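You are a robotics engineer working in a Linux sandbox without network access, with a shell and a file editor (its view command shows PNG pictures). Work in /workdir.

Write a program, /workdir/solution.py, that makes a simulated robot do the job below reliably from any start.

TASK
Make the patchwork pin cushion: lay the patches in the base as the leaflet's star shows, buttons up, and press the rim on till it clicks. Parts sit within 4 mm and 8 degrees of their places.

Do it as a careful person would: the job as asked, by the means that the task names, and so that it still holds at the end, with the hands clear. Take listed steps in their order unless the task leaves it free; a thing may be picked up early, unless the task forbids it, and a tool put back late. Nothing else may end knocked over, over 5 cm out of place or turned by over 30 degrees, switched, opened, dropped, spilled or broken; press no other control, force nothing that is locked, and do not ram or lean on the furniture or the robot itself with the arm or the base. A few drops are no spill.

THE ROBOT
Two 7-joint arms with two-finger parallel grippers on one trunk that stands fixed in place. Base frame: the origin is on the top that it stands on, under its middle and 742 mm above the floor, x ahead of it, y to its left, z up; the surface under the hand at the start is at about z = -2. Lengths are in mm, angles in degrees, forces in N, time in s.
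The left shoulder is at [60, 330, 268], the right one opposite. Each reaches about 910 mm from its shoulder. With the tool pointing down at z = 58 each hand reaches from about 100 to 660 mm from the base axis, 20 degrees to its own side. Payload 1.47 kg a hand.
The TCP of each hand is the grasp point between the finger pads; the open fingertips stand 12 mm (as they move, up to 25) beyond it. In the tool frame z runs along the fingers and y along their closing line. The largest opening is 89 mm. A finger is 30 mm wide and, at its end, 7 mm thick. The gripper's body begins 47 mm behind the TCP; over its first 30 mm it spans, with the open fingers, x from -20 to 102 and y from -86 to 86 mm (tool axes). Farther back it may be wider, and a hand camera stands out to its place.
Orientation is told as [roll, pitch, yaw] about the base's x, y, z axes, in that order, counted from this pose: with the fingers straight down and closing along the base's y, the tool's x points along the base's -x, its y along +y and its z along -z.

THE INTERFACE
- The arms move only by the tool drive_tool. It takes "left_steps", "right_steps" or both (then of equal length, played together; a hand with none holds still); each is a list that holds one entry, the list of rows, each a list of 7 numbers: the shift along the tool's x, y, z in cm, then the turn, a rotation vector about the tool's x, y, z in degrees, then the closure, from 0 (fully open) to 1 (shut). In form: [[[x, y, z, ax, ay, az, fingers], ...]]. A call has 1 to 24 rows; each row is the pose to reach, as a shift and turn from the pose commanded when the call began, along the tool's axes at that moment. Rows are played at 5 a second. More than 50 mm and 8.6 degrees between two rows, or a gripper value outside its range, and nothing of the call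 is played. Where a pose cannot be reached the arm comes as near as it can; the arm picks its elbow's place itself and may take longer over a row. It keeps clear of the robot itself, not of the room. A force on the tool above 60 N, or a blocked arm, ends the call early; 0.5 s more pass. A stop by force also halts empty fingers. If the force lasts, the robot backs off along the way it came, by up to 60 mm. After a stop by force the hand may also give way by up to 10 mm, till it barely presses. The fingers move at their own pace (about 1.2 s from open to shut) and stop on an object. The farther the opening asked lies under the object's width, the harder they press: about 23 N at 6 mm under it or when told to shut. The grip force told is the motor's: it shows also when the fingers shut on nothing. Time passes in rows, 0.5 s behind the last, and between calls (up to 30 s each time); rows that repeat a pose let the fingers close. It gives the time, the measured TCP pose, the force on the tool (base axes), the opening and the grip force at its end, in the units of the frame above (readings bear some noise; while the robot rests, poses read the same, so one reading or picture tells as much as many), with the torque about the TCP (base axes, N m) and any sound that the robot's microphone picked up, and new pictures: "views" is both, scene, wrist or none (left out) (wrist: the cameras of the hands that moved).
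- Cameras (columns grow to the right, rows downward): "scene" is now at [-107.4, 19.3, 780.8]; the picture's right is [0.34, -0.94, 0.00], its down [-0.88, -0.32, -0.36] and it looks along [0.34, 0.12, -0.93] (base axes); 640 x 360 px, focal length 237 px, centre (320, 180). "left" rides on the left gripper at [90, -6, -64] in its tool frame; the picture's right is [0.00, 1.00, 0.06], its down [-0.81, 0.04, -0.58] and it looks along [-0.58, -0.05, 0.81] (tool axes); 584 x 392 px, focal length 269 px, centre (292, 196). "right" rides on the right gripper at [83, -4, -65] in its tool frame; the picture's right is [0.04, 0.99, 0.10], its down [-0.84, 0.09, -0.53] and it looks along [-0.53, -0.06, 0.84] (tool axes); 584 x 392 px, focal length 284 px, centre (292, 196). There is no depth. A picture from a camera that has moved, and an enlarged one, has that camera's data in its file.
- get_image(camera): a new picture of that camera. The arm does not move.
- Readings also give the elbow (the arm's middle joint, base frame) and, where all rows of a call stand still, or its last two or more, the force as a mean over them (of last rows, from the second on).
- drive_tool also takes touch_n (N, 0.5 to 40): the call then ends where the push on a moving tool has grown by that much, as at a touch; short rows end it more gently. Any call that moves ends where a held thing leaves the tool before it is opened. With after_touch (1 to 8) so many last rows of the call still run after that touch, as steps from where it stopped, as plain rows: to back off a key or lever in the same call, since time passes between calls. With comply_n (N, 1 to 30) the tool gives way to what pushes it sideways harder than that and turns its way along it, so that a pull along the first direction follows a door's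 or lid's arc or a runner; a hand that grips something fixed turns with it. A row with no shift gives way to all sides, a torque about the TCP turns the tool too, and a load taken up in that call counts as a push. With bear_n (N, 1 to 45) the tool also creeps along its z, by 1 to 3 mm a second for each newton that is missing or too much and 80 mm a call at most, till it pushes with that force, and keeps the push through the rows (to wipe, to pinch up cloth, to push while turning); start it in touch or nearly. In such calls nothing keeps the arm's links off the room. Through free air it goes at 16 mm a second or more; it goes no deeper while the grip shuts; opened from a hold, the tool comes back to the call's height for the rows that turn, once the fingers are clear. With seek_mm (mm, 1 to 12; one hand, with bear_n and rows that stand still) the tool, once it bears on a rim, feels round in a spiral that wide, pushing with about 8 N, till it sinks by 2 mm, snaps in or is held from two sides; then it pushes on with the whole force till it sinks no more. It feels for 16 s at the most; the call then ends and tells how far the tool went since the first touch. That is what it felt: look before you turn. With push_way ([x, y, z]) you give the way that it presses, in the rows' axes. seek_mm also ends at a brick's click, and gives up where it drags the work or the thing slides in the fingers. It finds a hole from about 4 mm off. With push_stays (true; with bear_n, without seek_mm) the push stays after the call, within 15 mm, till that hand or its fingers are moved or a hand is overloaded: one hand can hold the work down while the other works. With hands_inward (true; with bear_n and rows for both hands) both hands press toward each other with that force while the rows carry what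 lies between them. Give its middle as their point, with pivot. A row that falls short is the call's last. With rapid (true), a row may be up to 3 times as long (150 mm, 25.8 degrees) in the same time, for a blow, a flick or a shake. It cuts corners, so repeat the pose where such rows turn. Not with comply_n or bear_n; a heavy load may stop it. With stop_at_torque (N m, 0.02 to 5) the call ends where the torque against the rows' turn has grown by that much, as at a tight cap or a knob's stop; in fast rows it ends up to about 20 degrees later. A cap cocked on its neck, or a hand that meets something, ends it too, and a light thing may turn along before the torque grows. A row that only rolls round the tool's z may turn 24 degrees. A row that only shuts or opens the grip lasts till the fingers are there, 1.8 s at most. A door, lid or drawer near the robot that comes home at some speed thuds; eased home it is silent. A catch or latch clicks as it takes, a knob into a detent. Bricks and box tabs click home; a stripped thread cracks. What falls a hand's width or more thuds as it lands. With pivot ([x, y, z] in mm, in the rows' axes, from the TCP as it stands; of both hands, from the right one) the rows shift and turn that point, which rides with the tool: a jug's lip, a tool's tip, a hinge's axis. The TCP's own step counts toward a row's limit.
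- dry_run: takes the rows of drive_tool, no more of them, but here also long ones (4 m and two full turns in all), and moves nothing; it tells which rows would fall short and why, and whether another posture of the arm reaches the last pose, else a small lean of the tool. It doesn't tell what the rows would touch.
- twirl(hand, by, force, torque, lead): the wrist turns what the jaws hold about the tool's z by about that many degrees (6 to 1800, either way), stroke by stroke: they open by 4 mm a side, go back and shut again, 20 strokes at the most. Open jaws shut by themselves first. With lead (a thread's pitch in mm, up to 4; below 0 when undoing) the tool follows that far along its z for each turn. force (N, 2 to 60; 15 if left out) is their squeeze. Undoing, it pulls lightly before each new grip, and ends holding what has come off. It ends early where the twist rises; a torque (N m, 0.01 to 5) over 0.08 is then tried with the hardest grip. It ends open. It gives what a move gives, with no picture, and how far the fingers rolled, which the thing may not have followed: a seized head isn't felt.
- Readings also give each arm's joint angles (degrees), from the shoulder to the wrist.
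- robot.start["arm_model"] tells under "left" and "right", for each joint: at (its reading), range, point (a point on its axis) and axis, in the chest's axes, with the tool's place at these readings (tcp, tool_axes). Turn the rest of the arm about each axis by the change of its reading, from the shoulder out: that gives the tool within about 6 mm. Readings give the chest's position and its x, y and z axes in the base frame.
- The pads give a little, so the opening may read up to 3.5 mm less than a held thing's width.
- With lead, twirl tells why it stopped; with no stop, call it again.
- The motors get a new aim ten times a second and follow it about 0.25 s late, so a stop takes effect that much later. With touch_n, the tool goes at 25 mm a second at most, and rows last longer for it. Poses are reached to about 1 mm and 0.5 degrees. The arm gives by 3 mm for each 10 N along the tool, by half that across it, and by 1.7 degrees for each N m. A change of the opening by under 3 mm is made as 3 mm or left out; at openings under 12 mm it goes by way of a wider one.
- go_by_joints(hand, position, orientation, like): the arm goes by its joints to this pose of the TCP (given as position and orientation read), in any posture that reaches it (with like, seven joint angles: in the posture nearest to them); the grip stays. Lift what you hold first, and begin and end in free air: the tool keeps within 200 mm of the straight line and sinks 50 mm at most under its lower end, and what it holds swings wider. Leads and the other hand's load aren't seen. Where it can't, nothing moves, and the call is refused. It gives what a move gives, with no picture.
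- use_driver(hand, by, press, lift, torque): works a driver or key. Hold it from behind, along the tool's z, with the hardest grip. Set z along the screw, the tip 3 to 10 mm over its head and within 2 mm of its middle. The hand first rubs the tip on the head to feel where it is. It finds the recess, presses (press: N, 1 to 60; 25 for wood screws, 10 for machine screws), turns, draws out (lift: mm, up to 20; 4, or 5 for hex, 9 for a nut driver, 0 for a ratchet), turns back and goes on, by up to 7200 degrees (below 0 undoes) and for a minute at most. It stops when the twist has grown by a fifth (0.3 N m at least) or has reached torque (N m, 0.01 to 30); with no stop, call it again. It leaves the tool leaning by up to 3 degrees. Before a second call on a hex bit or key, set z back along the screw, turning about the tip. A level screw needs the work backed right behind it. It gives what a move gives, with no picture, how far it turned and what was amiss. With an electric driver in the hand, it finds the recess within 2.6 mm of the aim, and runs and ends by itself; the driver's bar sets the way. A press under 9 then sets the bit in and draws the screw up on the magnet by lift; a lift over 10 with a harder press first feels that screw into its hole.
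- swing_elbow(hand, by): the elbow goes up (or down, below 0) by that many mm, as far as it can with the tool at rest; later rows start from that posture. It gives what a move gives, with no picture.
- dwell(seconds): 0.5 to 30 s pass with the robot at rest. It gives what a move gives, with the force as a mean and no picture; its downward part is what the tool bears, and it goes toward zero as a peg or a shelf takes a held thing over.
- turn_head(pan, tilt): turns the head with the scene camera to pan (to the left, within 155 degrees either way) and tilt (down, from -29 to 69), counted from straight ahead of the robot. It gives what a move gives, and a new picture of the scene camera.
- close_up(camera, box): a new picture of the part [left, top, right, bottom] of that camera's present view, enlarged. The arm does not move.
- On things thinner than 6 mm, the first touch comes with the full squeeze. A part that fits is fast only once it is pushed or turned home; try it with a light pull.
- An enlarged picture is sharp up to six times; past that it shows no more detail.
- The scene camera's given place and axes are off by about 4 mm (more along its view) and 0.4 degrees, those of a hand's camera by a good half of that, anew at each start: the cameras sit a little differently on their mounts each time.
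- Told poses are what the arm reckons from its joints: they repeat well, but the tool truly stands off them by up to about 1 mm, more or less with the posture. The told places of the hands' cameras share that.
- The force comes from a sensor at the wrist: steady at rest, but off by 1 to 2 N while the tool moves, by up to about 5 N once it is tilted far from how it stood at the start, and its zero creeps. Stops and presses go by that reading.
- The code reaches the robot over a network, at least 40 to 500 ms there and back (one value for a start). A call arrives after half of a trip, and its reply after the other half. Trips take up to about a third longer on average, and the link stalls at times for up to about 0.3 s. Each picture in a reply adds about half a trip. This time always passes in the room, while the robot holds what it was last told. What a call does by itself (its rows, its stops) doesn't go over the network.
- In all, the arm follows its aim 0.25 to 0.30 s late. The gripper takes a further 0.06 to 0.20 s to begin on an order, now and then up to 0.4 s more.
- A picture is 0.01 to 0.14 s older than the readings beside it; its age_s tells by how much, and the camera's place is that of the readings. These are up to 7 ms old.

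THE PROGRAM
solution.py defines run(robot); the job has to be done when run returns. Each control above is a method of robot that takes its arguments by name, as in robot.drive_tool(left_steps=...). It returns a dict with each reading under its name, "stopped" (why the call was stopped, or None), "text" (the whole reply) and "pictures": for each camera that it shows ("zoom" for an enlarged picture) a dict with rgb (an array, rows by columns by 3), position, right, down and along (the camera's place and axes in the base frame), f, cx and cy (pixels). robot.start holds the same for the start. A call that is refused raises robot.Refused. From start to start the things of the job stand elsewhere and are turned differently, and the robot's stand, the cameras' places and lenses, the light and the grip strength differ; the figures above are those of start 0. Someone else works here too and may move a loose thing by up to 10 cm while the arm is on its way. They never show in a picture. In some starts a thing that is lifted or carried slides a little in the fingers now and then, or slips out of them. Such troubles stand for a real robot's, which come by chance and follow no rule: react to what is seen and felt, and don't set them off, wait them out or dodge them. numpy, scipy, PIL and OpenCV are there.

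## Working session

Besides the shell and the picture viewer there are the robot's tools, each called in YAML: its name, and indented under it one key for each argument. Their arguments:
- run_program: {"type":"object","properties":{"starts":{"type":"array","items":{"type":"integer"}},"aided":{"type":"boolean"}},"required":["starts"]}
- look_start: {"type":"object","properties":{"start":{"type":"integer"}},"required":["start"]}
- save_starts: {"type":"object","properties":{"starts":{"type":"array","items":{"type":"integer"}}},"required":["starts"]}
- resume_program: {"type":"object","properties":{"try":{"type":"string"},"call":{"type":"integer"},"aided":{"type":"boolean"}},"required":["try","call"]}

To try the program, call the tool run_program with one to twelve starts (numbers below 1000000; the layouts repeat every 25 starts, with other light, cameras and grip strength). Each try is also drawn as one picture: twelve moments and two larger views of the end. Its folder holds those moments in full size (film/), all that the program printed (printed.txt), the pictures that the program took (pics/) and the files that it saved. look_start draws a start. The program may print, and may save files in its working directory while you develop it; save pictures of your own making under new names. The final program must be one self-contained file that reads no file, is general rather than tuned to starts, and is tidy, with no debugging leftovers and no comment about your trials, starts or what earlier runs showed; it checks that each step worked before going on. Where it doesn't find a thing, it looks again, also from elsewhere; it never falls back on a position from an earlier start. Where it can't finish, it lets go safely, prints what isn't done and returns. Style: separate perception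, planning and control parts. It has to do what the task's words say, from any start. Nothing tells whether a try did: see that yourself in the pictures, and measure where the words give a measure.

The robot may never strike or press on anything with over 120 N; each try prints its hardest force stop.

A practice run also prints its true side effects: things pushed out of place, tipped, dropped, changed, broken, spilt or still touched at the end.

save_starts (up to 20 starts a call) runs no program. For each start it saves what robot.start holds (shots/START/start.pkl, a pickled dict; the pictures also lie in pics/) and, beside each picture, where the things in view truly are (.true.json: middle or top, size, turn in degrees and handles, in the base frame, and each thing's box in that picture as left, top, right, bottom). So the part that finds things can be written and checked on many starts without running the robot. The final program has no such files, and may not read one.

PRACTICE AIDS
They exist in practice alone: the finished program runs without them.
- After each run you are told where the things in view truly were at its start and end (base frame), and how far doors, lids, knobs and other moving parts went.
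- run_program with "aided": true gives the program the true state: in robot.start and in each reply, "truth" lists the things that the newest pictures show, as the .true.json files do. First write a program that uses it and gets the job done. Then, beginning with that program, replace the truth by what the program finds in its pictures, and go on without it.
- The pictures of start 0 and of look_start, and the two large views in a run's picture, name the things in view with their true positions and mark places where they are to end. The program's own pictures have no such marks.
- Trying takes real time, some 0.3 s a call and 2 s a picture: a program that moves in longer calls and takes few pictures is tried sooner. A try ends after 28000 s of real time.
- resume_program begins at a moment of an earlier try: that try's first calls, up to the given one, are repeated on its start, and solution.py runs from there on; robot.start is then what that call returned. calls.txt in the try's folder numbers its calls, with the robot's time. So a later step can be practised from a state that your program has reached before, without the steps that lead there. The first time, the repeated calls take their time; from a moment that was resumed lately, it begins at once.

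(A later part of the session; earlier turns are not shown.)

```bash
cd /workdir && cat dev/u.py dev/logger.py dev/head.py dev/calf.py dev/mont.py
```

```text
import json,cv2,numpy as np
def load(f):
    p=json.load(open(f+'.json')); p={k:(np.array(v) if isinstance(v,list) else v) for k,v in p.items()}; p['rgb']=cv2.imread(f+'.png')[:,:,::-1].copy(); return p
def proj(p,P):
    d=np.asarray(P,float)-p['position']; z=d@p['along']
    return np.stack([p['cx']+p['f']*(d@p['right'])/z, p['cy']+p['f']*(d@p['down'])/z],-1)
def back(p,uv,z):
    uv=np.asarray(uv,float)
    r=p['along']+((uv[...,0]-p['cx'])/p['f'])[...,None]*p['right']+((uv[...,1]-p['cy'])/p['f'])[...,None]*p['down']
    return p['position']+r*((z-p['position'][2])/r[...,2])[...,None]
def rect(p,c,yaw,half,s):
    a=np.radians(yaw); n=int(2*half*s)
    u,v=np.meshgrid((np.arange(n)+.5)/s-half,half-(np.arange(n)+.5)/s)
    P=np.array(c)+u[...,None]*[np.cos(a),np.sin(a),0]+v[...,None]*[-np.sin(a),np.cos(a),0]
    q=proj(p,P).astype('f4')-.5
    return cv2.remap(p['rgb'],q[...,0],q[...,1],cv2.INTER_CUBIC)
def grid(im,half,s,step):
    im=im.copy(); o=im.copy()
    for k in range(-int(half//step),int(half//step)+1):
        x=int((half+k*step)*s); cv2.line(o,(x,0),(x,9999),(0,255,255),1); cv2.line(o,(0,x),(9999,x),(0,255,255),1)
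    return cv2.addWeighted(im,.7,o,.3,0)
def save(f,im): cv2.imwrite(f,np.clip(im,0,255).astype('u1')[:,:,::-1])
import pickle,glob,os
def log(d,pics=True):
    f=open(d+'/log.pkl','rb'); L=[]
    while True:
        try: L.append(pickle.load(f))
        except Exception: break
    if pics:
        ix=d+'/index.pkl'
        try: S=pickle.load(open(f'/tmp/ix_{os.path.basename(d)}.pkl','rb'))
        except Exception:
            S={int(cv2.imread(x).sum(dtype=np.int64)):os.path.abspath(x) for x in glob.glob(d+'/pics/*.png')}; pickle.dump(S,open(f'/tmp/ix_{os.path.basename(d)}.pkl','wb'))
        class Pic(dict):
            def __missing__(s,k):
                if k=='rgb': return cv2.imread(s['file'])[:,:,::-1].copy()
                raise KeyError(k)
        for n,kw,r in L:
            for c in r.get('pictures',{}):
                r['pictures'][c]=Pic(r['pictures'][c],file=S.get(r['pictures'][c]['sum']))
    return L
def things(L):
    th={}
    for n,kw,r in L:
        for t in r.get('truth') or []: th[(t['name'],tuple(t['centre']))]=t
    return list(th.values())

import pickle as _pk, time as _tm
class Logged:
    def __init__(s,robot):
        s._r=robot; s.start=robot.start; s.Refused=robot.Refused; s._f=open('log.pkl','wb'); s._put('start',{},robot.start)
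    def _put(s,name,kw,r):
        r=dict(r)
        if 'pictures' in r: r['pictures']={c:{**{k:v for k,v in p.items() if k!='rgb'},'sum':int(np.asarray(p['rgb']).sum(dtype=np.int64))} for c,p in r['pictures'].items()}
        _pk.dump((name,kw,r),s._f); s._f.flush()
    def __getattr__(s,name):
        f=getattr(s._r,name)
        def g(**kw):
            try: r=f(**kw)
            except s._r.Refused as e: s._put(name,kw,{'refused':str(e)}); raise
            s._put(name,kw,r); return r
        return g
import numpy as np, cv2, json
from scipy.spatial.transform import Rotation as Rot
R0=np.diag([-1.,1,-1])
def ori(rpy): return Rot.from_euler('xyz',rpy,degrees=True).as_matrix()@R0
class H:
    def __init__(s,robot):
        s.r=robot; s.last=robot.start
        s.p={h:np.array(robot.start[h+'_position']) for h in('left','right')}
        s.R={h:ori(robot.start[h+'_orientation']) for h in('left','right')}
        s.g={'left':0,'right':0}
    def go(s,h,p,R=None,g=None,step=45,**kw):
        R=s.R[h] if R is None else R
        if g is not None: s.g[h]=g
        while True:
            d=s.R[h].T@(np.array(p)-s.p[h]); w=Rot.from_matrix(s.R[h].T@R).as_rotvec(degrees=True)
            n=int(max(1,np.ceil(np.linalg.norm(d)/step),np.ceil(np.linalg.norm(w)/8)))
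            m=min(n,23)
            rows=[[*(d*i/n/10),*(w*i/n),s.g[h]] for i in range(1,m+1)]; rows.append(rows[-1])
            r=s.r.drive_tool(**{h+'_steps':[[[float(x) for x in r] for r in rows]]},**(kw if m==n else {}))
            s.p[h]=s.p[h]+s.R[h]@d*m/n; s.R[h]=s.R[h]@Rot.from_rotvec(w*m/n,degrees=True).as_matrix()
            s.last=r
            if r['stopped']: s.p[h]=np.array(r[h+'_position']); s.R[h]=ori(r[h+'_orientation']); return r
            if m==n: return r
from sol import *
import u,pickle
from head import ori
np.set_printoptions(precision=2,suppress=True,linewidth=200)
# finger silhouette model; params: x half of plate, outer y, tip z, pad far x, pad tip z, pad y, block x, block y, block z
def model(k,o):
    xh,yo,zt,xp,zp,yp,xb,yb,zb=k; E=[]
    for s in(-1,1):
        y=lambda v:s*(o/2+v)
        E+=[cut_line((xh,y(yo),zt-1),(xh,y(yo),zt-15),5),cut_line((xh,y(3),zt),(xh,y(6.5),zt),1.8),
            cut_line((11,y(yp),zp),(-11,y(yp),zp),7),cut_line((-xp,y(yp),zp-4),(-xp,y(yp),zp-28),8),
            cut_line((xb,y(yb),zb-2),(xb,y(yb),zb-16),7)]
    return np.concatenate(E)
D=[]
for s in range(65):
    d=pickle.load(open(f'../shots/{s}/start.pkl','rb'))
    for h in HANDS: D.append((s,h,View(d['pictures'][h]),Pose(np.array(d[h+'_position']),ori(d[h+'_orientation'])),d[h+'_opening']))
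for s in range(12):
    L=u.log(f'../runs/006_start{s}'); r=L[4][2]
    for h,i in(('left',12),('right',15)): D.append((s,h,View(L[i][2]['pictures']['zoom']),Pose(np.array(r[h+'_position']),ori(r[h+'_orientation'])),r[h+'_opening']))
k=np.array([16,7.25,9.7,13.9,10.2,0,11,12.06,-8.])
for it in range(4):
    H=np.eye(9)*.3; H[0,0]=H[5,5]=H[6,6]=H[8,8]=1e4; g=np.zeros(9); out=[]
    for s,h,v,T,o in D:
        f=fit_edges(v,lambda e:model(k,o),T,[7,7,7,0,0,0],axes=T.R); out.append([*T.into(f.pose.p),f.score])
        P=f.pose.out(model(k,o)); sc=EdgeScan(v,P,3); pl,st=sc.peaks(np.zeros(len(P)),1.0 if it<2 else .5); w=st*v.shows(P).all(1)/(1+(pl/(1 if it<3 else .3))**2)
        Jk=sc.shifts(np.stack([(f.pose.out(model(k+e*.01,o))-P).mean(1)/.01 for e in np.eye(9)],1)); Jp=sc.shifts(np.broadcast_to(T.R.T,(len(P),3,3)))
        A=np.linalg.inv(Jp.T@(w[:,None]*Jp)+np.eye(3)*.003); B=Jk.T@(w[:,None]*Jp)
        H+=Jk.T@(w[:,None]*Jk)-B@A@B.T; g+=Jk.T@(w*pl)-B@A@(Jp.T@(w*pl)-.003*T.into(f.pose.p))
    k=k+np.linalg.solve(H,g); out=np.array(out); print(k,out[:130].mean(0),out[:130].std(0),out[:,3].min())
print('start vs zoom',(out[:24]-out[130:]).mean(0),(out[:24]-out[130:]).std(0),np.abs(out[:24]-out[130:]).max(0)); print(out[:4],np.abs(out).max(0)); print(pl)
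print([(d[0],d[1],o.round(2)) for d,o in zip(D,out) if o[3]<.75])
import sys,cv2,numpy as np
out=sys.argv[1]; nc=int(sys.argv[2]); fs=sys.argv[3:]
ims=[cv2.imread(f) for f in fs]
H=max(i.shape[0] for i in ims); W=max(i.shape[1] for i in ims)
T=[]
for f,i in zip(fs,ims):
    t=np.zeros((H,W,3),np.uint8); t[:i.shape[0],:i.shape[1]]=i; cv2.putText(t,f.split('/')[-1][:-4],(4,14),0,0.45,(0,255,0),1); T.append(t)
while len(T)%nc: T.append(T[0]*0)
cv2.imwrite(out,np.vstack([np.hstack(T[i:i+nc]) for i in range(0,len(T),nc)]))
```

View /workdir/start0/pics/000_scene.png

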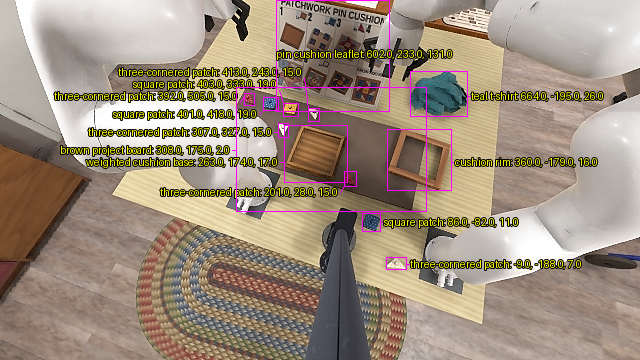

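```bash
cd /workdir && cat dev/calp.py dev/ex2.py dev/leaf.py; head -30 dev/lay.txt; wc dev/lay.txt
```

```text
from sol import *
import u,pickle
from head import ori
np.set_printoptions(precision=2,suppress=True,linewidth=200)
d=pickle.load(open('../shots/0/start.pkl','rb')); SH={}
for h,o in(('left',[1.02,.76,.32]),('right',[-2.41,-.67,-.44])):
    SH[h]=-View(d['pictures'][h]).camera.R.T@ori(d[h+'_orientation'])@o
def V(f,h):
    p=u.load('../runs/'+f.replace('/','_start0/pics/')); return View(p,View(p).camera.R@SH[h])
def ring(r,z,n=12): return cut_loop(direction(np.arange(n)*360/n)*r*1.02,z,9)
def button(k,eye):
    b=ring(k[3],k[7]); return [ring(k[3],k[4]),ring(k[5],k[6]),b[(unit(b.mean(1)[:,:2])@unit(eye[:2]))>.2]]
def sides(S,k,eye):
    E=[]
    for a,dist,lo,hi in S:
        n=direction(a); t=direction(a+90)
        E.append(cut_line(n*dist+t*lo+UP*k[1],n*dist+t*hi+UP*k[1],9))
        if n@(eye-n*20)>.15*eye[2]: E.append(cut_line(n*dist+t*lo+UP*k[2],n*dist+t*hi+UP*k[2],9))
    return np.concatenate(E+button(k,eye))
sq=lambda k,eye: sides([(a,k[0],-19,19) for a in(0,90,180,270)],k,eye)
tr=lambda k,eye: sides([(0,k[8],-24,24),(135,k[9],-25,10),(-135,k[9],-10,25)],k,eye)
def solve(D,k,fix=(),show=False,its=8):
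    poses={}
    for v,m,name,P in D: poses[name]=P
    names=list(poses); nk=len(k); off=[np.zeros(3) for _ in D]
    for i,(v,m,name,P) in enumerate(D):
        f=fit_edges(v,lambda e:m(k,e),P,[3,3,.3,0,0,2]); off[i]=f.pose.p-P.p
    for it in range(its):
        N=nk+4*len(names)+3*len(D); H=np.eye(N)*.05; g=np.zeros(N)
        for j in fix:H[j,j]=1e5
        for i,(v,m,name,_) in enumerate(D):
            P=poses[name].moved(off[i]); eye=P.into(v.camera.p); E=P.out(m(k,eye)); sc=EdgeScan(v,E,3); pl,st=sc.peaks(np.zeros(len(E)),1.0 if it<4 else .5); w=st*v.shows(E).all(1)/(1+(pl/(1 if it<5 else .4))**2)/.04
            J=np.zeros((len(E),N)); J[:,:nk]=sc.shifts(np.stack([(P.out(m(k+e*.01,eye))-E).mean(1)/.01 for e in np.eye(nk)],1))
            Jt=sc.shifts(np.broadcast_to(np.eye(3),(len(E),3,3))); a=nk+4*names.index(name); J[:,a:a+3]=Jt; J[:,a+3]=sc.shifts(np.radians(np.cross(UP,E.mean(1)-P.p))[:,None])[:,0]
            b=nk+4*len(names)+3*i; J[:,b:b+3]=Jt; H[b:b+3,b:b+3]+=np.eye(3)/.25; g[b:b+3]-=off[i]/.25
            H+=J.T@(w[:,None]*J); g+=J.T@(w*pl)
            if show and it==its-1: print(name,off[i],pl.round(1),st.round(1) if show>1 else '')
        x=np.linalg.solve(H,g); k=k+x[:nk]
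        for j,n in enumerate(names): poses[n]=poses[n].moved(x[nk+4*j:nk+4*j+3]).spun(x[nk+4*j+3])
        for i in range(len(D)): off[i]=off[i]+x[nk+4*len(names)+3*i:][:3]
    print(k,{n:(p.p,round(p.yaw,1)) for n,p in poses.items()})
if __name__=='__main__':
  Y=Pose.flat([403,333,6],-82); T1=Pose.flat([314,320,6],135); T2=Pose.flat(Pose.flat([413,243,6],96).out([-7,-7,0]),141)
  D=[(V('004/003_zoom','left'),sq,'y',Y),(V('004/007_zoom','left'),sq,'y',Y),(V('005/060_zoom','left'),sq,'y',Y),(V('004/004_zoom','left'),tr,'t2',T2),(V('004/008_zoom','left'),tr,'t1',T1),(V('005/075_left','left'),tr,'t1',T1),(V('004/010_zoom','left'),tr,'t1',T1)]
  solve(D,np.array([23.3,13,2,7,23.5,4.5,26,14,13.4,13.8]),fix=(6,),show=1)
  # side view heights
  from scipy.signal import find_peaks
  for f,P,pt in(('004/020_zoom',T2,(13.4,0)),('004/020_zoom',T2,(-13.8*.707+3,13.8*.707+3)),('004/019_zoom',Y,(23.3,-5))):
    v=V(f,'right'); z=np.arange(-4,18,.05); c=ndimage.gaussian_filter1d(v.colours(P.out(at_height(np.tile(pt,(len(z),1)),z))[None])[0],3,axis=0,order=1); g=length(c); kk,_=find_peaks(g,prominence=.25); print([(round(float(z[i]),1),round(float(c[i].sum()),1)) for i in kk])
  def base(k,eye):
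    E=[]
    for a in(0,90,180,270):
        n=direction(a); t=direction(a+90); e=n@eye
        for dist,z,vis in((k[0],k[1],(90-e)/eye[2]<.55),(k[2],k[3],1),(k[4],k[3],1),(k[5],k[6],e<55),(k[7],k[6],e>100)):
            if vis: E.append(cut_line(n*dist-t*65+UP*z,n*dist+t*65+UP*z,44))
    return np.concatenate(E)
  B=Pose.flat([263,174,6],-88)
  solve([(V(f,'left'),base,'b',B) for f in('004/010_zoom','004/011_zoom','004/012_zoom','004/013_zoom','004/014_zoom','005/067_left','005/068_zoom','005/075_left')],np.array([90.2,9.8,82.3,21.8,72.6,72.4,10,82.5]),fix=(3,),show=1)

def run(robot):
    robot=Logged(robot)
    K={a:Kinematics(robot.start['arm_model'][a],robot.start['chest position']) for a in HANDS}
    robot.drive_tool(**{a+'_steps':[[[0,0,min(0,(robot.start[a+'_position'][2]-340))/10*i/3,0,0,0,0] for i in (1,2,3)]] for a in HANDS})
    for a,sg in (('left',1),('right',-1)):
        az=75*sg; P=Pose.tool(at_height(K[a].shoulder+430*direction(az),340),az+180)
        Q=K[a].postures(P); q=Q[np.argmin(np.abs(Q[:,2])+np.abs(Q[:,4]))]
        r=robot.go_by_joints(hand=a,position=P.p.tolist(),orientation=[0,0,wrap(az+180)],like=q.tolist())
    r=robot.turn_head(pan=0,tilt=62); v=View(r['pictures']['scene'])
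    for x0,x1 in ((-90,270),(200,620),(540,1020)):
        for y0,y1 in ((-560,50),(-50,560)):
            robot.close_up(camera='scene',box=v.box(np.array([[x,y,10] for x in(x0,x1) for y in (y0,y1)])))
    for a in HANDS:
        v=View(robot.get_image(camera=a)['pictures'][a]); T=Pose(np.array(r[a+'_position']),ori(r[a+'_orientation']))
        robot.close_up(camera=a,box=v.box(T.out([[x,y,z] for x in(-15,22) for y in(-62,62) for z in (0,16)])))
        sg=np.sign(K[a].shoulder[1])
        robot.close_up(camera=a,box=v.box(np.array([[x,y*sg,10] for x in(40,420) for y in (280,600)])))
import json,glob,pickle
import numpy as np, cv2
T=[]
def rect(pic,t):
    a=np.radians(t['yaw']); ex=np.array([np.cos(a),np.sin(a),0]); ey=np.array([-np.sin(a),np.cos(a),0]); c=np.array(t['centre'])
    bot=c-ey*96.5-[0,0,130]; up=ey*np.sin(np.radians(28))+np.array([0,0,np.cos(np.radians(28))])
    u,v=np.meshgrid(np.linspace(80,230,250),np.linspace(140,-10,250))
    P=bot+u[...,None]*ex+v[...,None]*up
    d=P-pic['position']; z=d@pic['along']
    X=pic['cx']+pic['f']*(d@pic['right'])/z; Y=pic['cy']+pic['f']*(d@pic['down'])/z
    n=np.cross(ex,up)
    ok=((X>0)&(Y>0)&(X<pic['rgb'].shape[1])&(Y<pic['rgb'].shape[0])&(z>0)).mean()*(n@(pic['position']-bot)>50)
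    return cv2.remap(pic['rgb'],X.astype('f4'),Y.astype('f4'),cv2.INTER_CUBIC),ok/z.mean()*(ok>.8)
for s in range(25):
    d=pickle.load(open(f'shots/{s}/start.pkl','rb'))
    t=[t for t in json.load(open(f'shots/{s}/pics/000_scene.true.json'))['things'] if 'leaflet' in t['name']]
    if not t: continue
    im,q=max((rect(p,t[0]) for p in d['pictures'].values()),key=lambda x:x[1])
    if q>0: im=im.copy(); cv2.putText(im,str(s),(4,16),0,.6,(0,255,0),2); T.append(im)
    if s==0:
        p=json.load(open('runs/003_start0/pics/009_zoom.json')); p={k:np.array(v) for k,v in p.items()}; p['rgb']=cv2.imread('runs/003_start0/pics/009_zoom.png')[:,:,::-1]
        T.append(rect(p,t[0])[0])
while len(T)%6: T.append(T[0]*0)
cv2.imwrite('dev/m.png',np.vstack([np.hstack(T[i:i+6]) for i in range(0,len(T),6)])[:,:,::-1])
im=cv2.imread('runs/003_start0/pics/009_zoom.png')[120:290,310:480]
cv2.imwrite('dev/m2.png',np.clip(cv2.resize(im,None,fx=4,fy=4,interpolation=cv2.INTER_CUBIC)*1.6,0,255))
START 0 [349.7, 442.6, 354.1] [462.1, 21.5, 254.1] [20.1, 69.0] {'scene': ((360, 640, 3), 237.2), 'right': ((392, 584, 3), 284.0), 'left': ((392, 584, 3), 268.9)}
    square patch [403.0, 333.0, 19.0] [47.0, 47.0, 26.0] -82.0 0
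    square patch [401.0, 418.0, 19.0] [47.0, 47.0, 26.0] -83.0 0
    square patch [86.0, -82.0, 11.0] [47.0, 47.0, 26.0] -93.0 0
    square patch [293.0, 495.0, 19.0] [47.0, 47.0, 26.0] -91.0 0
    three-cornered patch [201.0, 28.0, 15.0] [42.0, 42.0, 26.0] -86.0 0
    three-cornered patch [392.0, 505.0, 15.0] [42.0, 42.0, 26.0] -91.0 0
    three-cornered patch [291.0, 420.0, 15.0] [42.0, 42.0, 26.0] -83.0 0
    three-cornered patch [-9.0, -188.0, 7.0] [42.0, 42.0, 26.0] 148.0 0
    three-cornered patch [307.0, 327.0, 15.0] [42.0, 42.0, 26.0] 90.0 0
    three-cornered patch [413.0, 243.0, 15.0] [42.0, 42.0, 26.0] 96.0 0
    cushion rim [360.0, -179.0, 16.0] [181.0, 181.0, 20.0] -92.0 0
    pin cushion leaflet [602.0, 233.0, 131.0] [420.0, 193.0, 265.0] -87.0 0
    brown project board [308.0, 175.0, 2.0] [740.0, 300.0, 8.0] -88.0 0
    weighted cushion base [263.0, 174.0, 17.0] [181.0, 181.0, 22.0] -88.0 0
    teal t-shirt [664.0, -195.0, 26.0] None None None
START 1 [462.3, 24.7, 258.8] [389.7, -508.9, 307.7] [-25.0, 60.5] {'scene': ((360, 640, 3), 231.6), 'right': ((392, 584, 3), 243.9), 'left': ((392, 584, 3), 294.2)}
    square patch [456.0, 30.0, 13.0] [47.0, 47.0, 26.0] -73.0 0
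    square patch [224.0, 155.0, 13.0] [47.0, 47.0, 26.0] -83.0 0
    square patch [440.0, 114.0, 13.0] [47.0, 47.0, 26.0] -74.0 0
    square patch [322.0, 173.0, 13.0] [47.0, 47.0, 26.0] -82.0 0
    three-cornered patch [234.0, 81.0, 9.0] [42.0, 42.0, 26.0] -75.0 0
    three-cornered patch [303.0, -303.0, 9.0] [42.0, 42.0, 26.0] -77.0 0
    three-cornered patch [419.0, 198.0, 9.0] [42.0, 42.0, 26.0] -82.0 0
    three-cornered patch [332.0, 99.0, 9.0] [42.0, 42.0, 26.0] -74.0 0
    three-cornered patch [257.0, -11.0, 9.0] [42.0, 42.0, 26.0] 97.0 0
    three-cornered patch [328.0, -396.0, 9.0] [42.0, 42.0, 26.0] 104.0 0
    three-cornered patch [362.0, 9.0, 9.0] [42.0, 42.0, 26.0] 99.0 0
    three-cornered patch [479.0, -57.0, 9.0] [42.0, 42.0, 26.0] 105.0 0
    cushion rim [520.0, -388.0, 10.0] [181.0, 181.0, 20.0] -70.0 0
  423  4656 31957 dev/lay.txt
```

View /workdir/dev/lay.png

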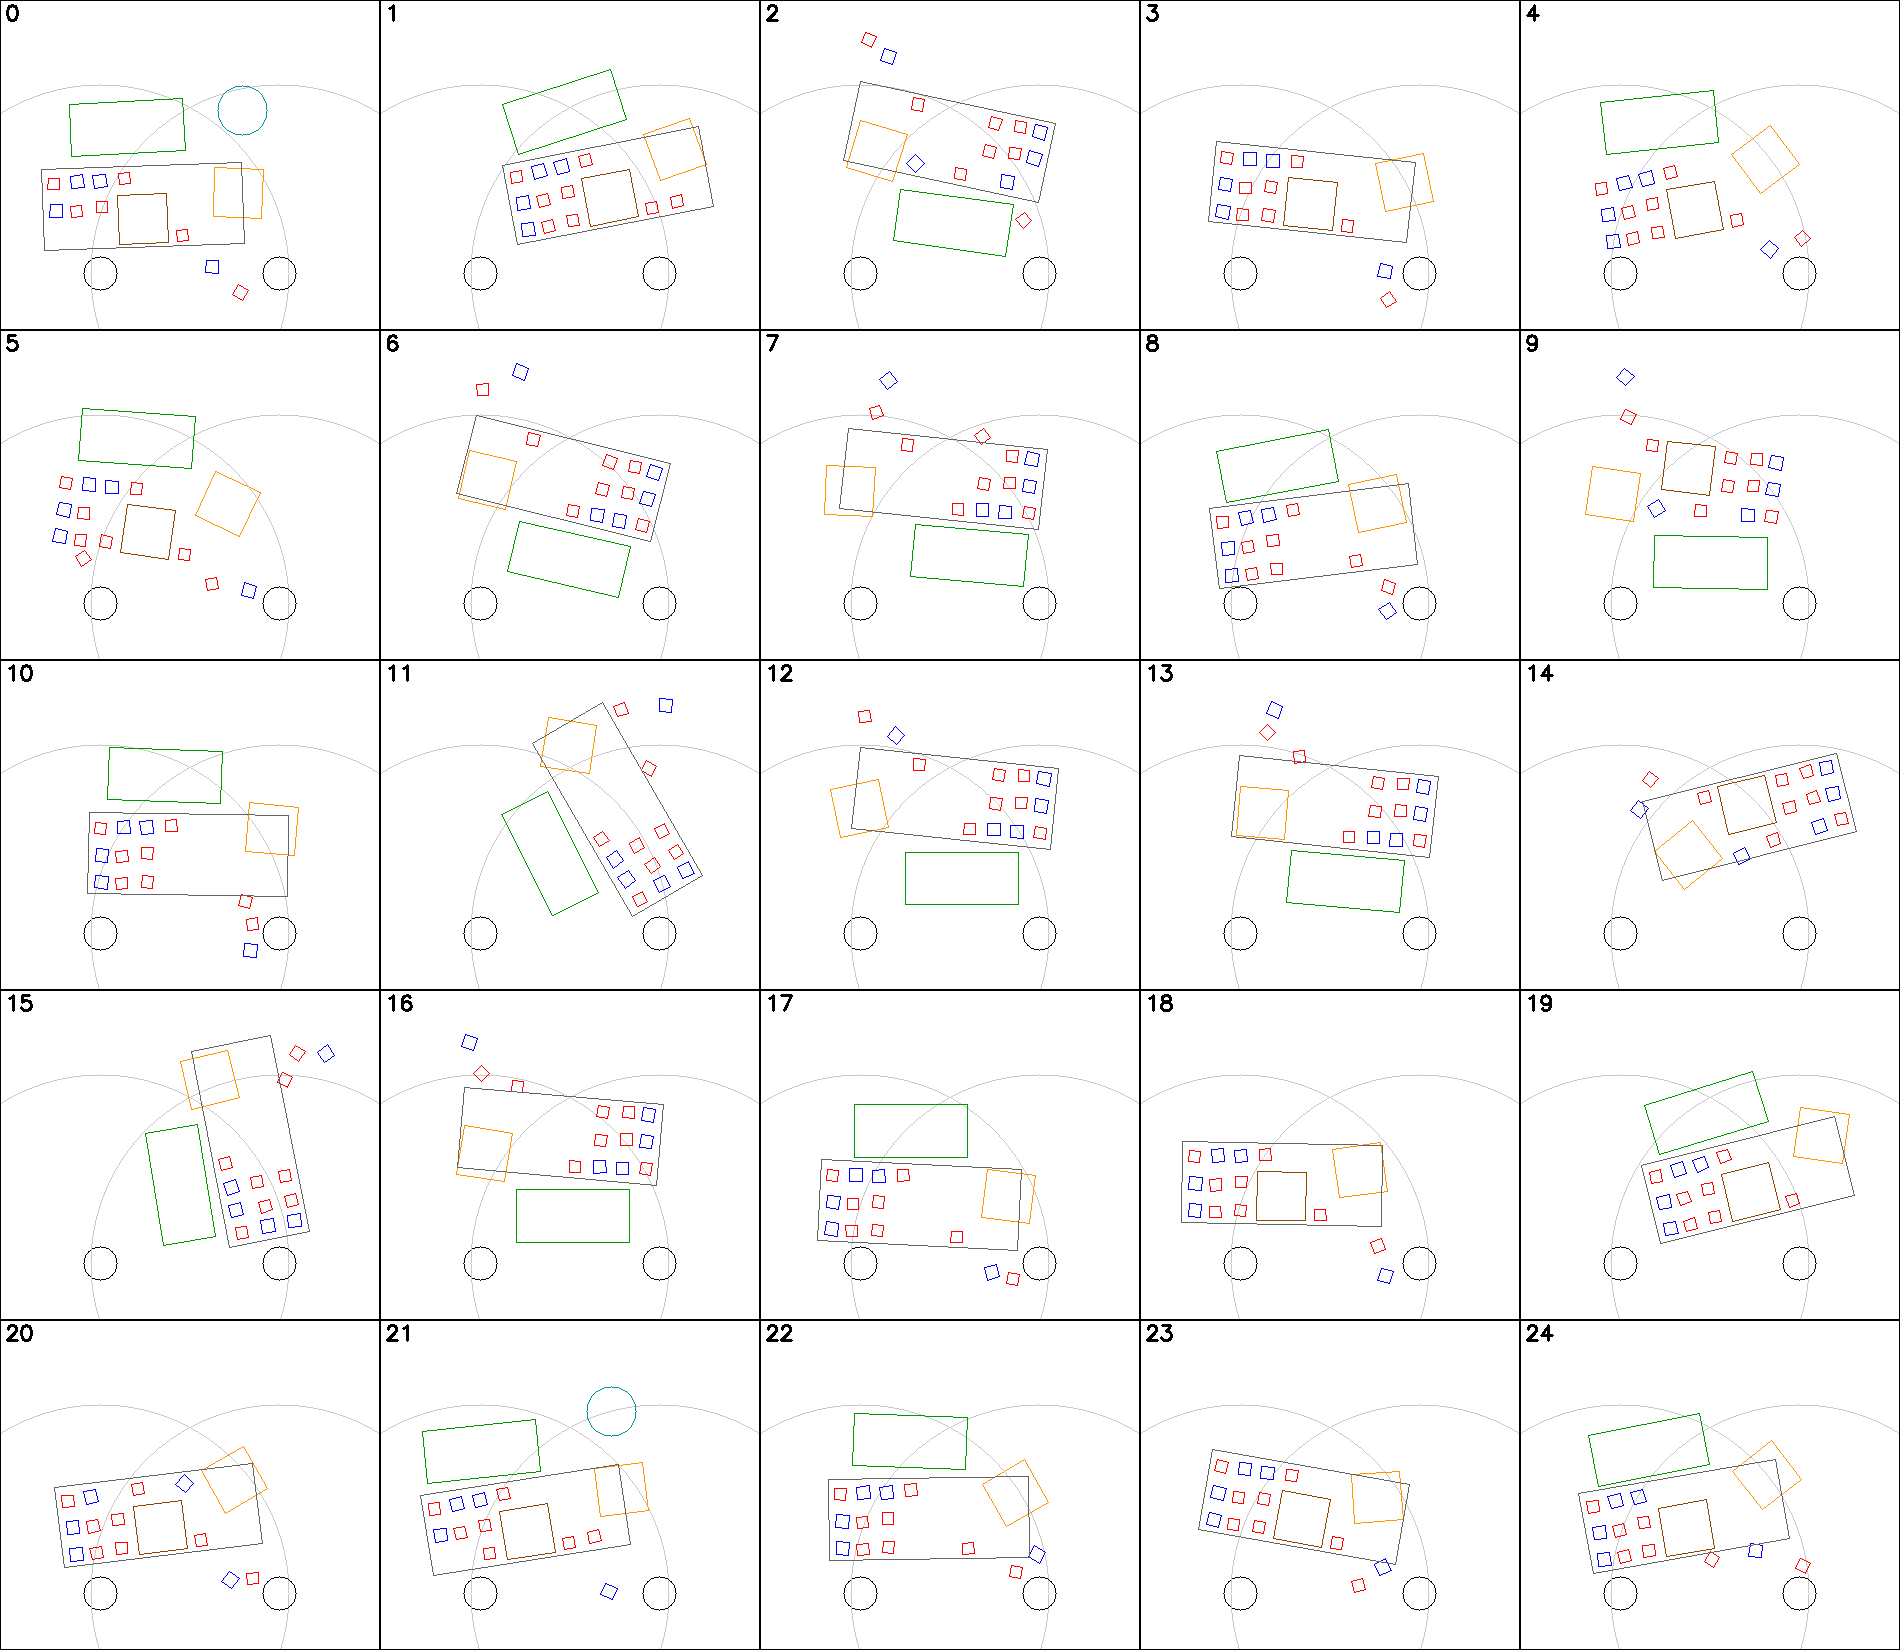

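```bash
cd /workdir && ls runs/006_start0 runs/006_start0/pics runs/005_start0/pics runs/004_start0/pics | head -150
```

```text
runs/004_start0/pics:
000_left.json
000_left.png
000_right.json
000_right.png
000_scene.json
000_scene.png
001_right.json
001_right.png
002_left.json
002_left.png
003_zoom.json
003_zoom.png
004_zoom.json
004_zoom.png
005_left.json
005_left.png
007_zoom.json
007_zoom.png
008_zoom.json
008_zoom.png
009_left.json
009_left.png
010_zoom.json
010_zoom.png
011_zoom.json
011_zoom.png
012_zoom.json
012_zoom.png
013_zoom.json
013_zoom.png
014_zoom.json
014_zoom.png
018_right.json
018_right.png
019_zoom.json
019_zoom.png
020_zoom.json
020_zoom.png
022_zoom.json
022_zoom.png
023_right.json
023_right.png
024_zoom.json
024_zoom.png
025_right.json
025_right.png
026_right.json
026_right.png
026_scene.json
026_scene.png
027_zoom.json
027_zoom.png

runs/005_start0/pics:
000_left.json
000_left.png
000_right.json
000_right.png
000_scene.json
000_scene.png
059_left.json
059_left.png
060_zoom.json
060_zoom.png
061_left.json
061_left.png
062_zoom.json
062_zoom.png
063_left.json
063_left.png
065_zoom.json
065_zoom.png
067_left.json
067_left.png
068_zoom.json
068_zoom.png
075_left.json
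075_left.png
079_left.json
079_left.png
080_zoom.json
080_zoom.png

runs/006_start0:
calls.txt
film
film.png
log.pkl
pics
printed.txt
solution.py

runs/006_start0/pics:
000_left.json
000_left.png
000_right.json
000_right.png
000_scene.json
000_scene.png
005_scene.json
005_scene.png
006_zoom.json
006_zoom.png
007_zoom.json
007_zoom.png
008_zoom.json
008_zoom.png
009_zoom.json
009_zoom.png
010_zoom.json
010_zoom.png
011_zoom.json
011_zoom.png
012_left.json
012_left.png
013_zoom.json
013_zoom.png
014_zoom.json
014_zoom.png
015_right.json
015_right.png
016_zoom.json
016_zoom.png
017_zoom.json
017_zoom.png
```

```bash
cd /workdir && python dev/mont.py dev/m.png 3 runs/006_start7/pics/{005_scene,006_zoom,007_zoom,008_zoom,009_zoom,010_zoom,011_zoom,012_left,015_right}.png; python dev/mont.py dev/m2.png 3 runs/006_start{0,1,2,3,4,5,6,7,8,9,10,11}/pics/005_scene.png
```

```text
[ WARN:0@0.050] global loadsave.cpp:275 findDecoder imread_('runs/006_start7/pics/015_right.png'): can't open/read file: check file path/integrity
Traceback (most recent call last):
  File "/workdir/dev/mont.py", line 4, in <module>
    H=max(i.shape[0] for i in ims); W=max(i.shape[1] for i in ims)
  File "/workdir/dev/mont.py", line 4, in <genexpr>
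    H=max(i.shape[0] for i in ims); W=max(i.shape[1] for i in ims)
          ^^^^^^^
AttributeError: 'NoneType' object has no attribute 'shape'
```

View /workdir/dev/m.png

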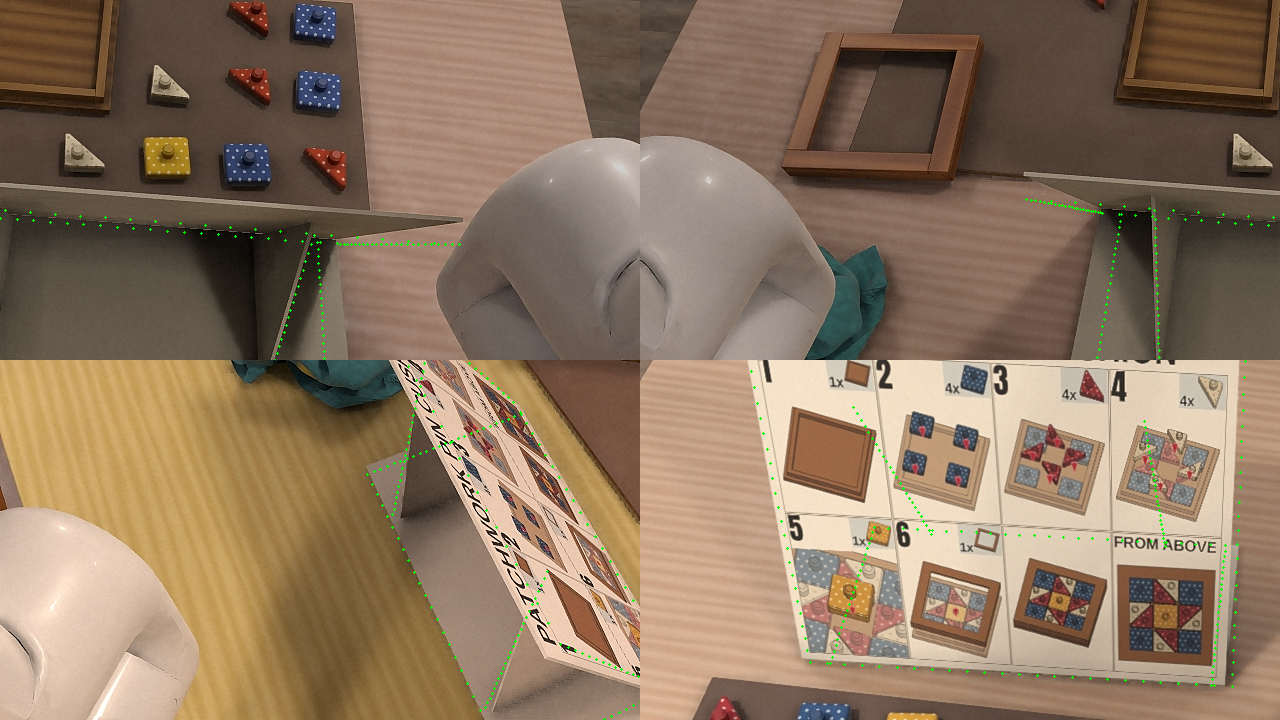

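View /workdir/dev/m2.png

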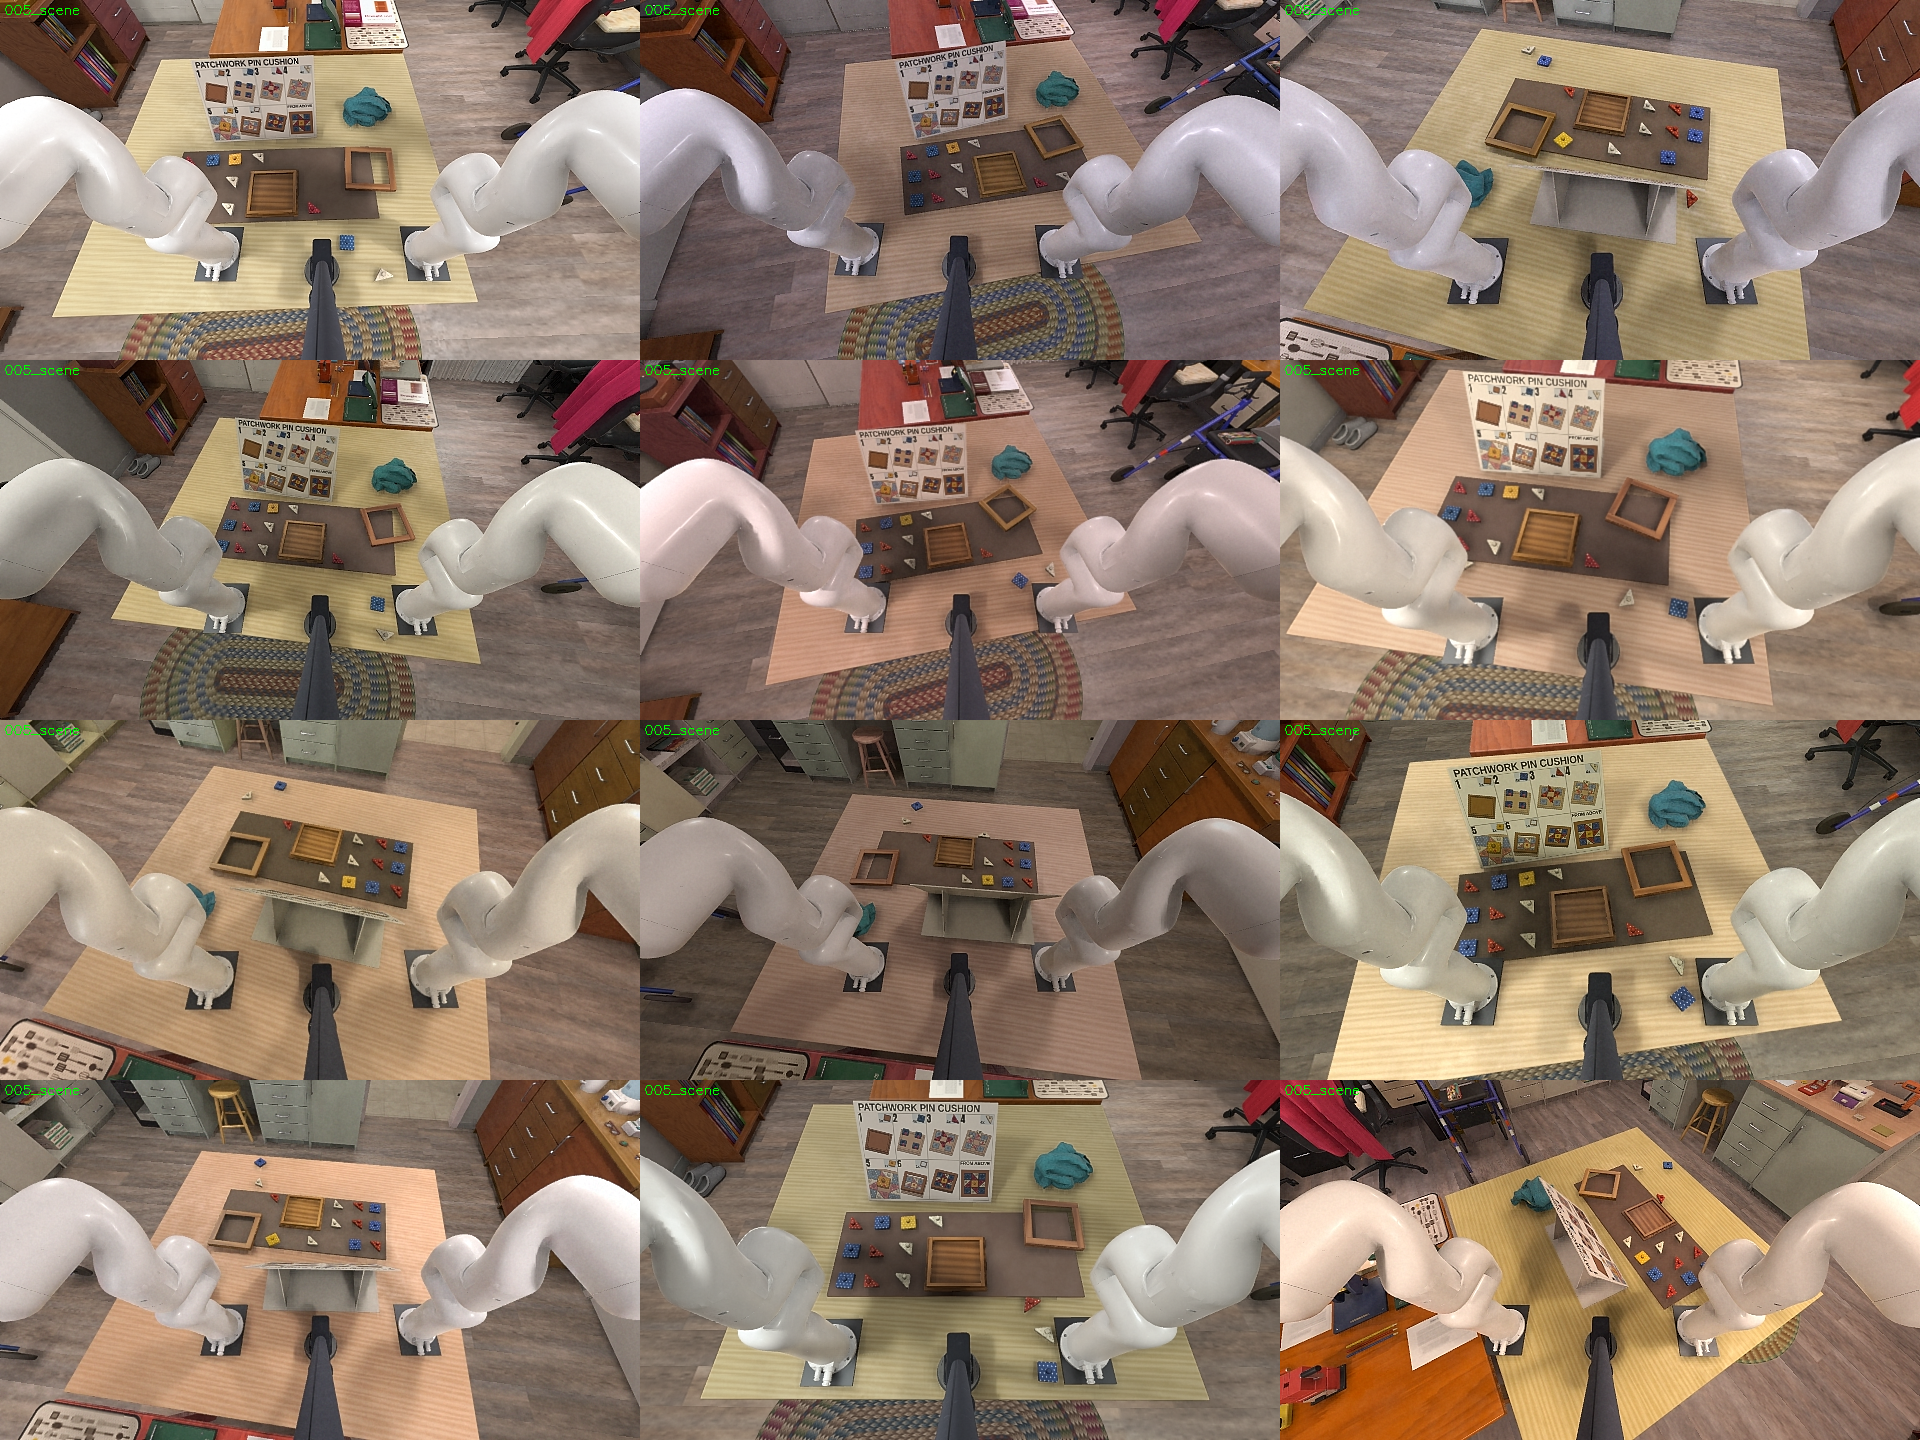

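```bash
cd /workdir && ls runs/005_start0/film runs/004_start0/film; python - <<'E'
import cv2,glob
for f in sorted(glob.glob('runs/004_start0/film/*'))[-3:]: print(f,cv2.imread(f).shape if f.endswith('png') or f.endswith('jpg') else open(f).read()[:600])
E
grep -h -i "base" dev/lay.txt | head -30; cut -c1-40 dev/lay.txt | sed 's/\[.*//' | grep -v START | sort | uniq -c; python dev/mont.py dev/m.png 3 runs/004_start0/pics/{018_right,022_zoom,023_right,024_zoom,025_right,026_right}.png
```

```text
runs/004_start0/film:
00_0s.png
01_0s.png
02_7s.png
03_7s.png
04_12s.png
05_12s.png
06_17s.png
07_17s.png
08_23s.png
09_23s.png
10_23s.png
11_23s.png

runs/005_start0/film:
00_0s.png
01_12s.png
02_18s.png
03_29s.png
04_35s.png
05_47s.png
06_53s.png
07_66s.png
08_74s.png
09_87s.png
10_93s.png
11_101s.png
runs/004_start0/film/09_23s.png (400, 640, 3)
runs/004_start0/film/10_23s.png (400, 640, 3)
runs/004_start0/film/11_23s.png (400, 640, 3)
    weighted cushion base [263.0, 174.0, 17.0] [181.0, 181.0, 22.0] -88.0 0
    weighted cushion base [342.0, -149.0, 12.0] [181.0, 181.0, 22.0] -79.0 0
    weighted cushion base [318.0, 72.0, 15.0] [181.0, 181.0, 22.0] -96.0 0
    weighted cushion base [297.0, 55.0, 11.0] [181.0, 181.0, 22.0] -80.0 0
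    weighted cushion base [327.0, 155.0, 18.0] [181.0, 181.0, 22.0] -98.0 0
    weighted cushion base [562.0, 79.0, 12.0] [181.0, 181.0, 22.0] 83.0 0
    weighted cushion base [538.0, -136.0, 14.0] [181.0, 181.0, 22.0] 104.0 0
    weighted cushion base [311.0, 179.0, 15.0] [181.0, 181.0, 22.0] -91.0 0
    weighted cushion base [326.0, -151.0, 18.0] [181.0, 181.0, 22.0] -76.0 0
    weighted cushion base [306.0, 110.0, 10.0] [181.0, 181.0, 22.0] -83.0 0
    weighted cushion base [290.0, 157.0, 14.0] [181.0, 181.0, 22.0] -81.0 0
    weighted cushion base [337.0, 104.0, 10.0] [181.0, 181.0, 22.0] -100.0 0
    weighted cushion base [303.0, 87.0, 9.0] [181.0, 181.0, 22.0] -80.0 0
     22     brown project board 
     25     cushion rim 
     20     pin cushion leaflet 
    121     square patch 
      2     teal t-shirt 
    195     three-cornered patch 
     13     weighted cushion base 
```

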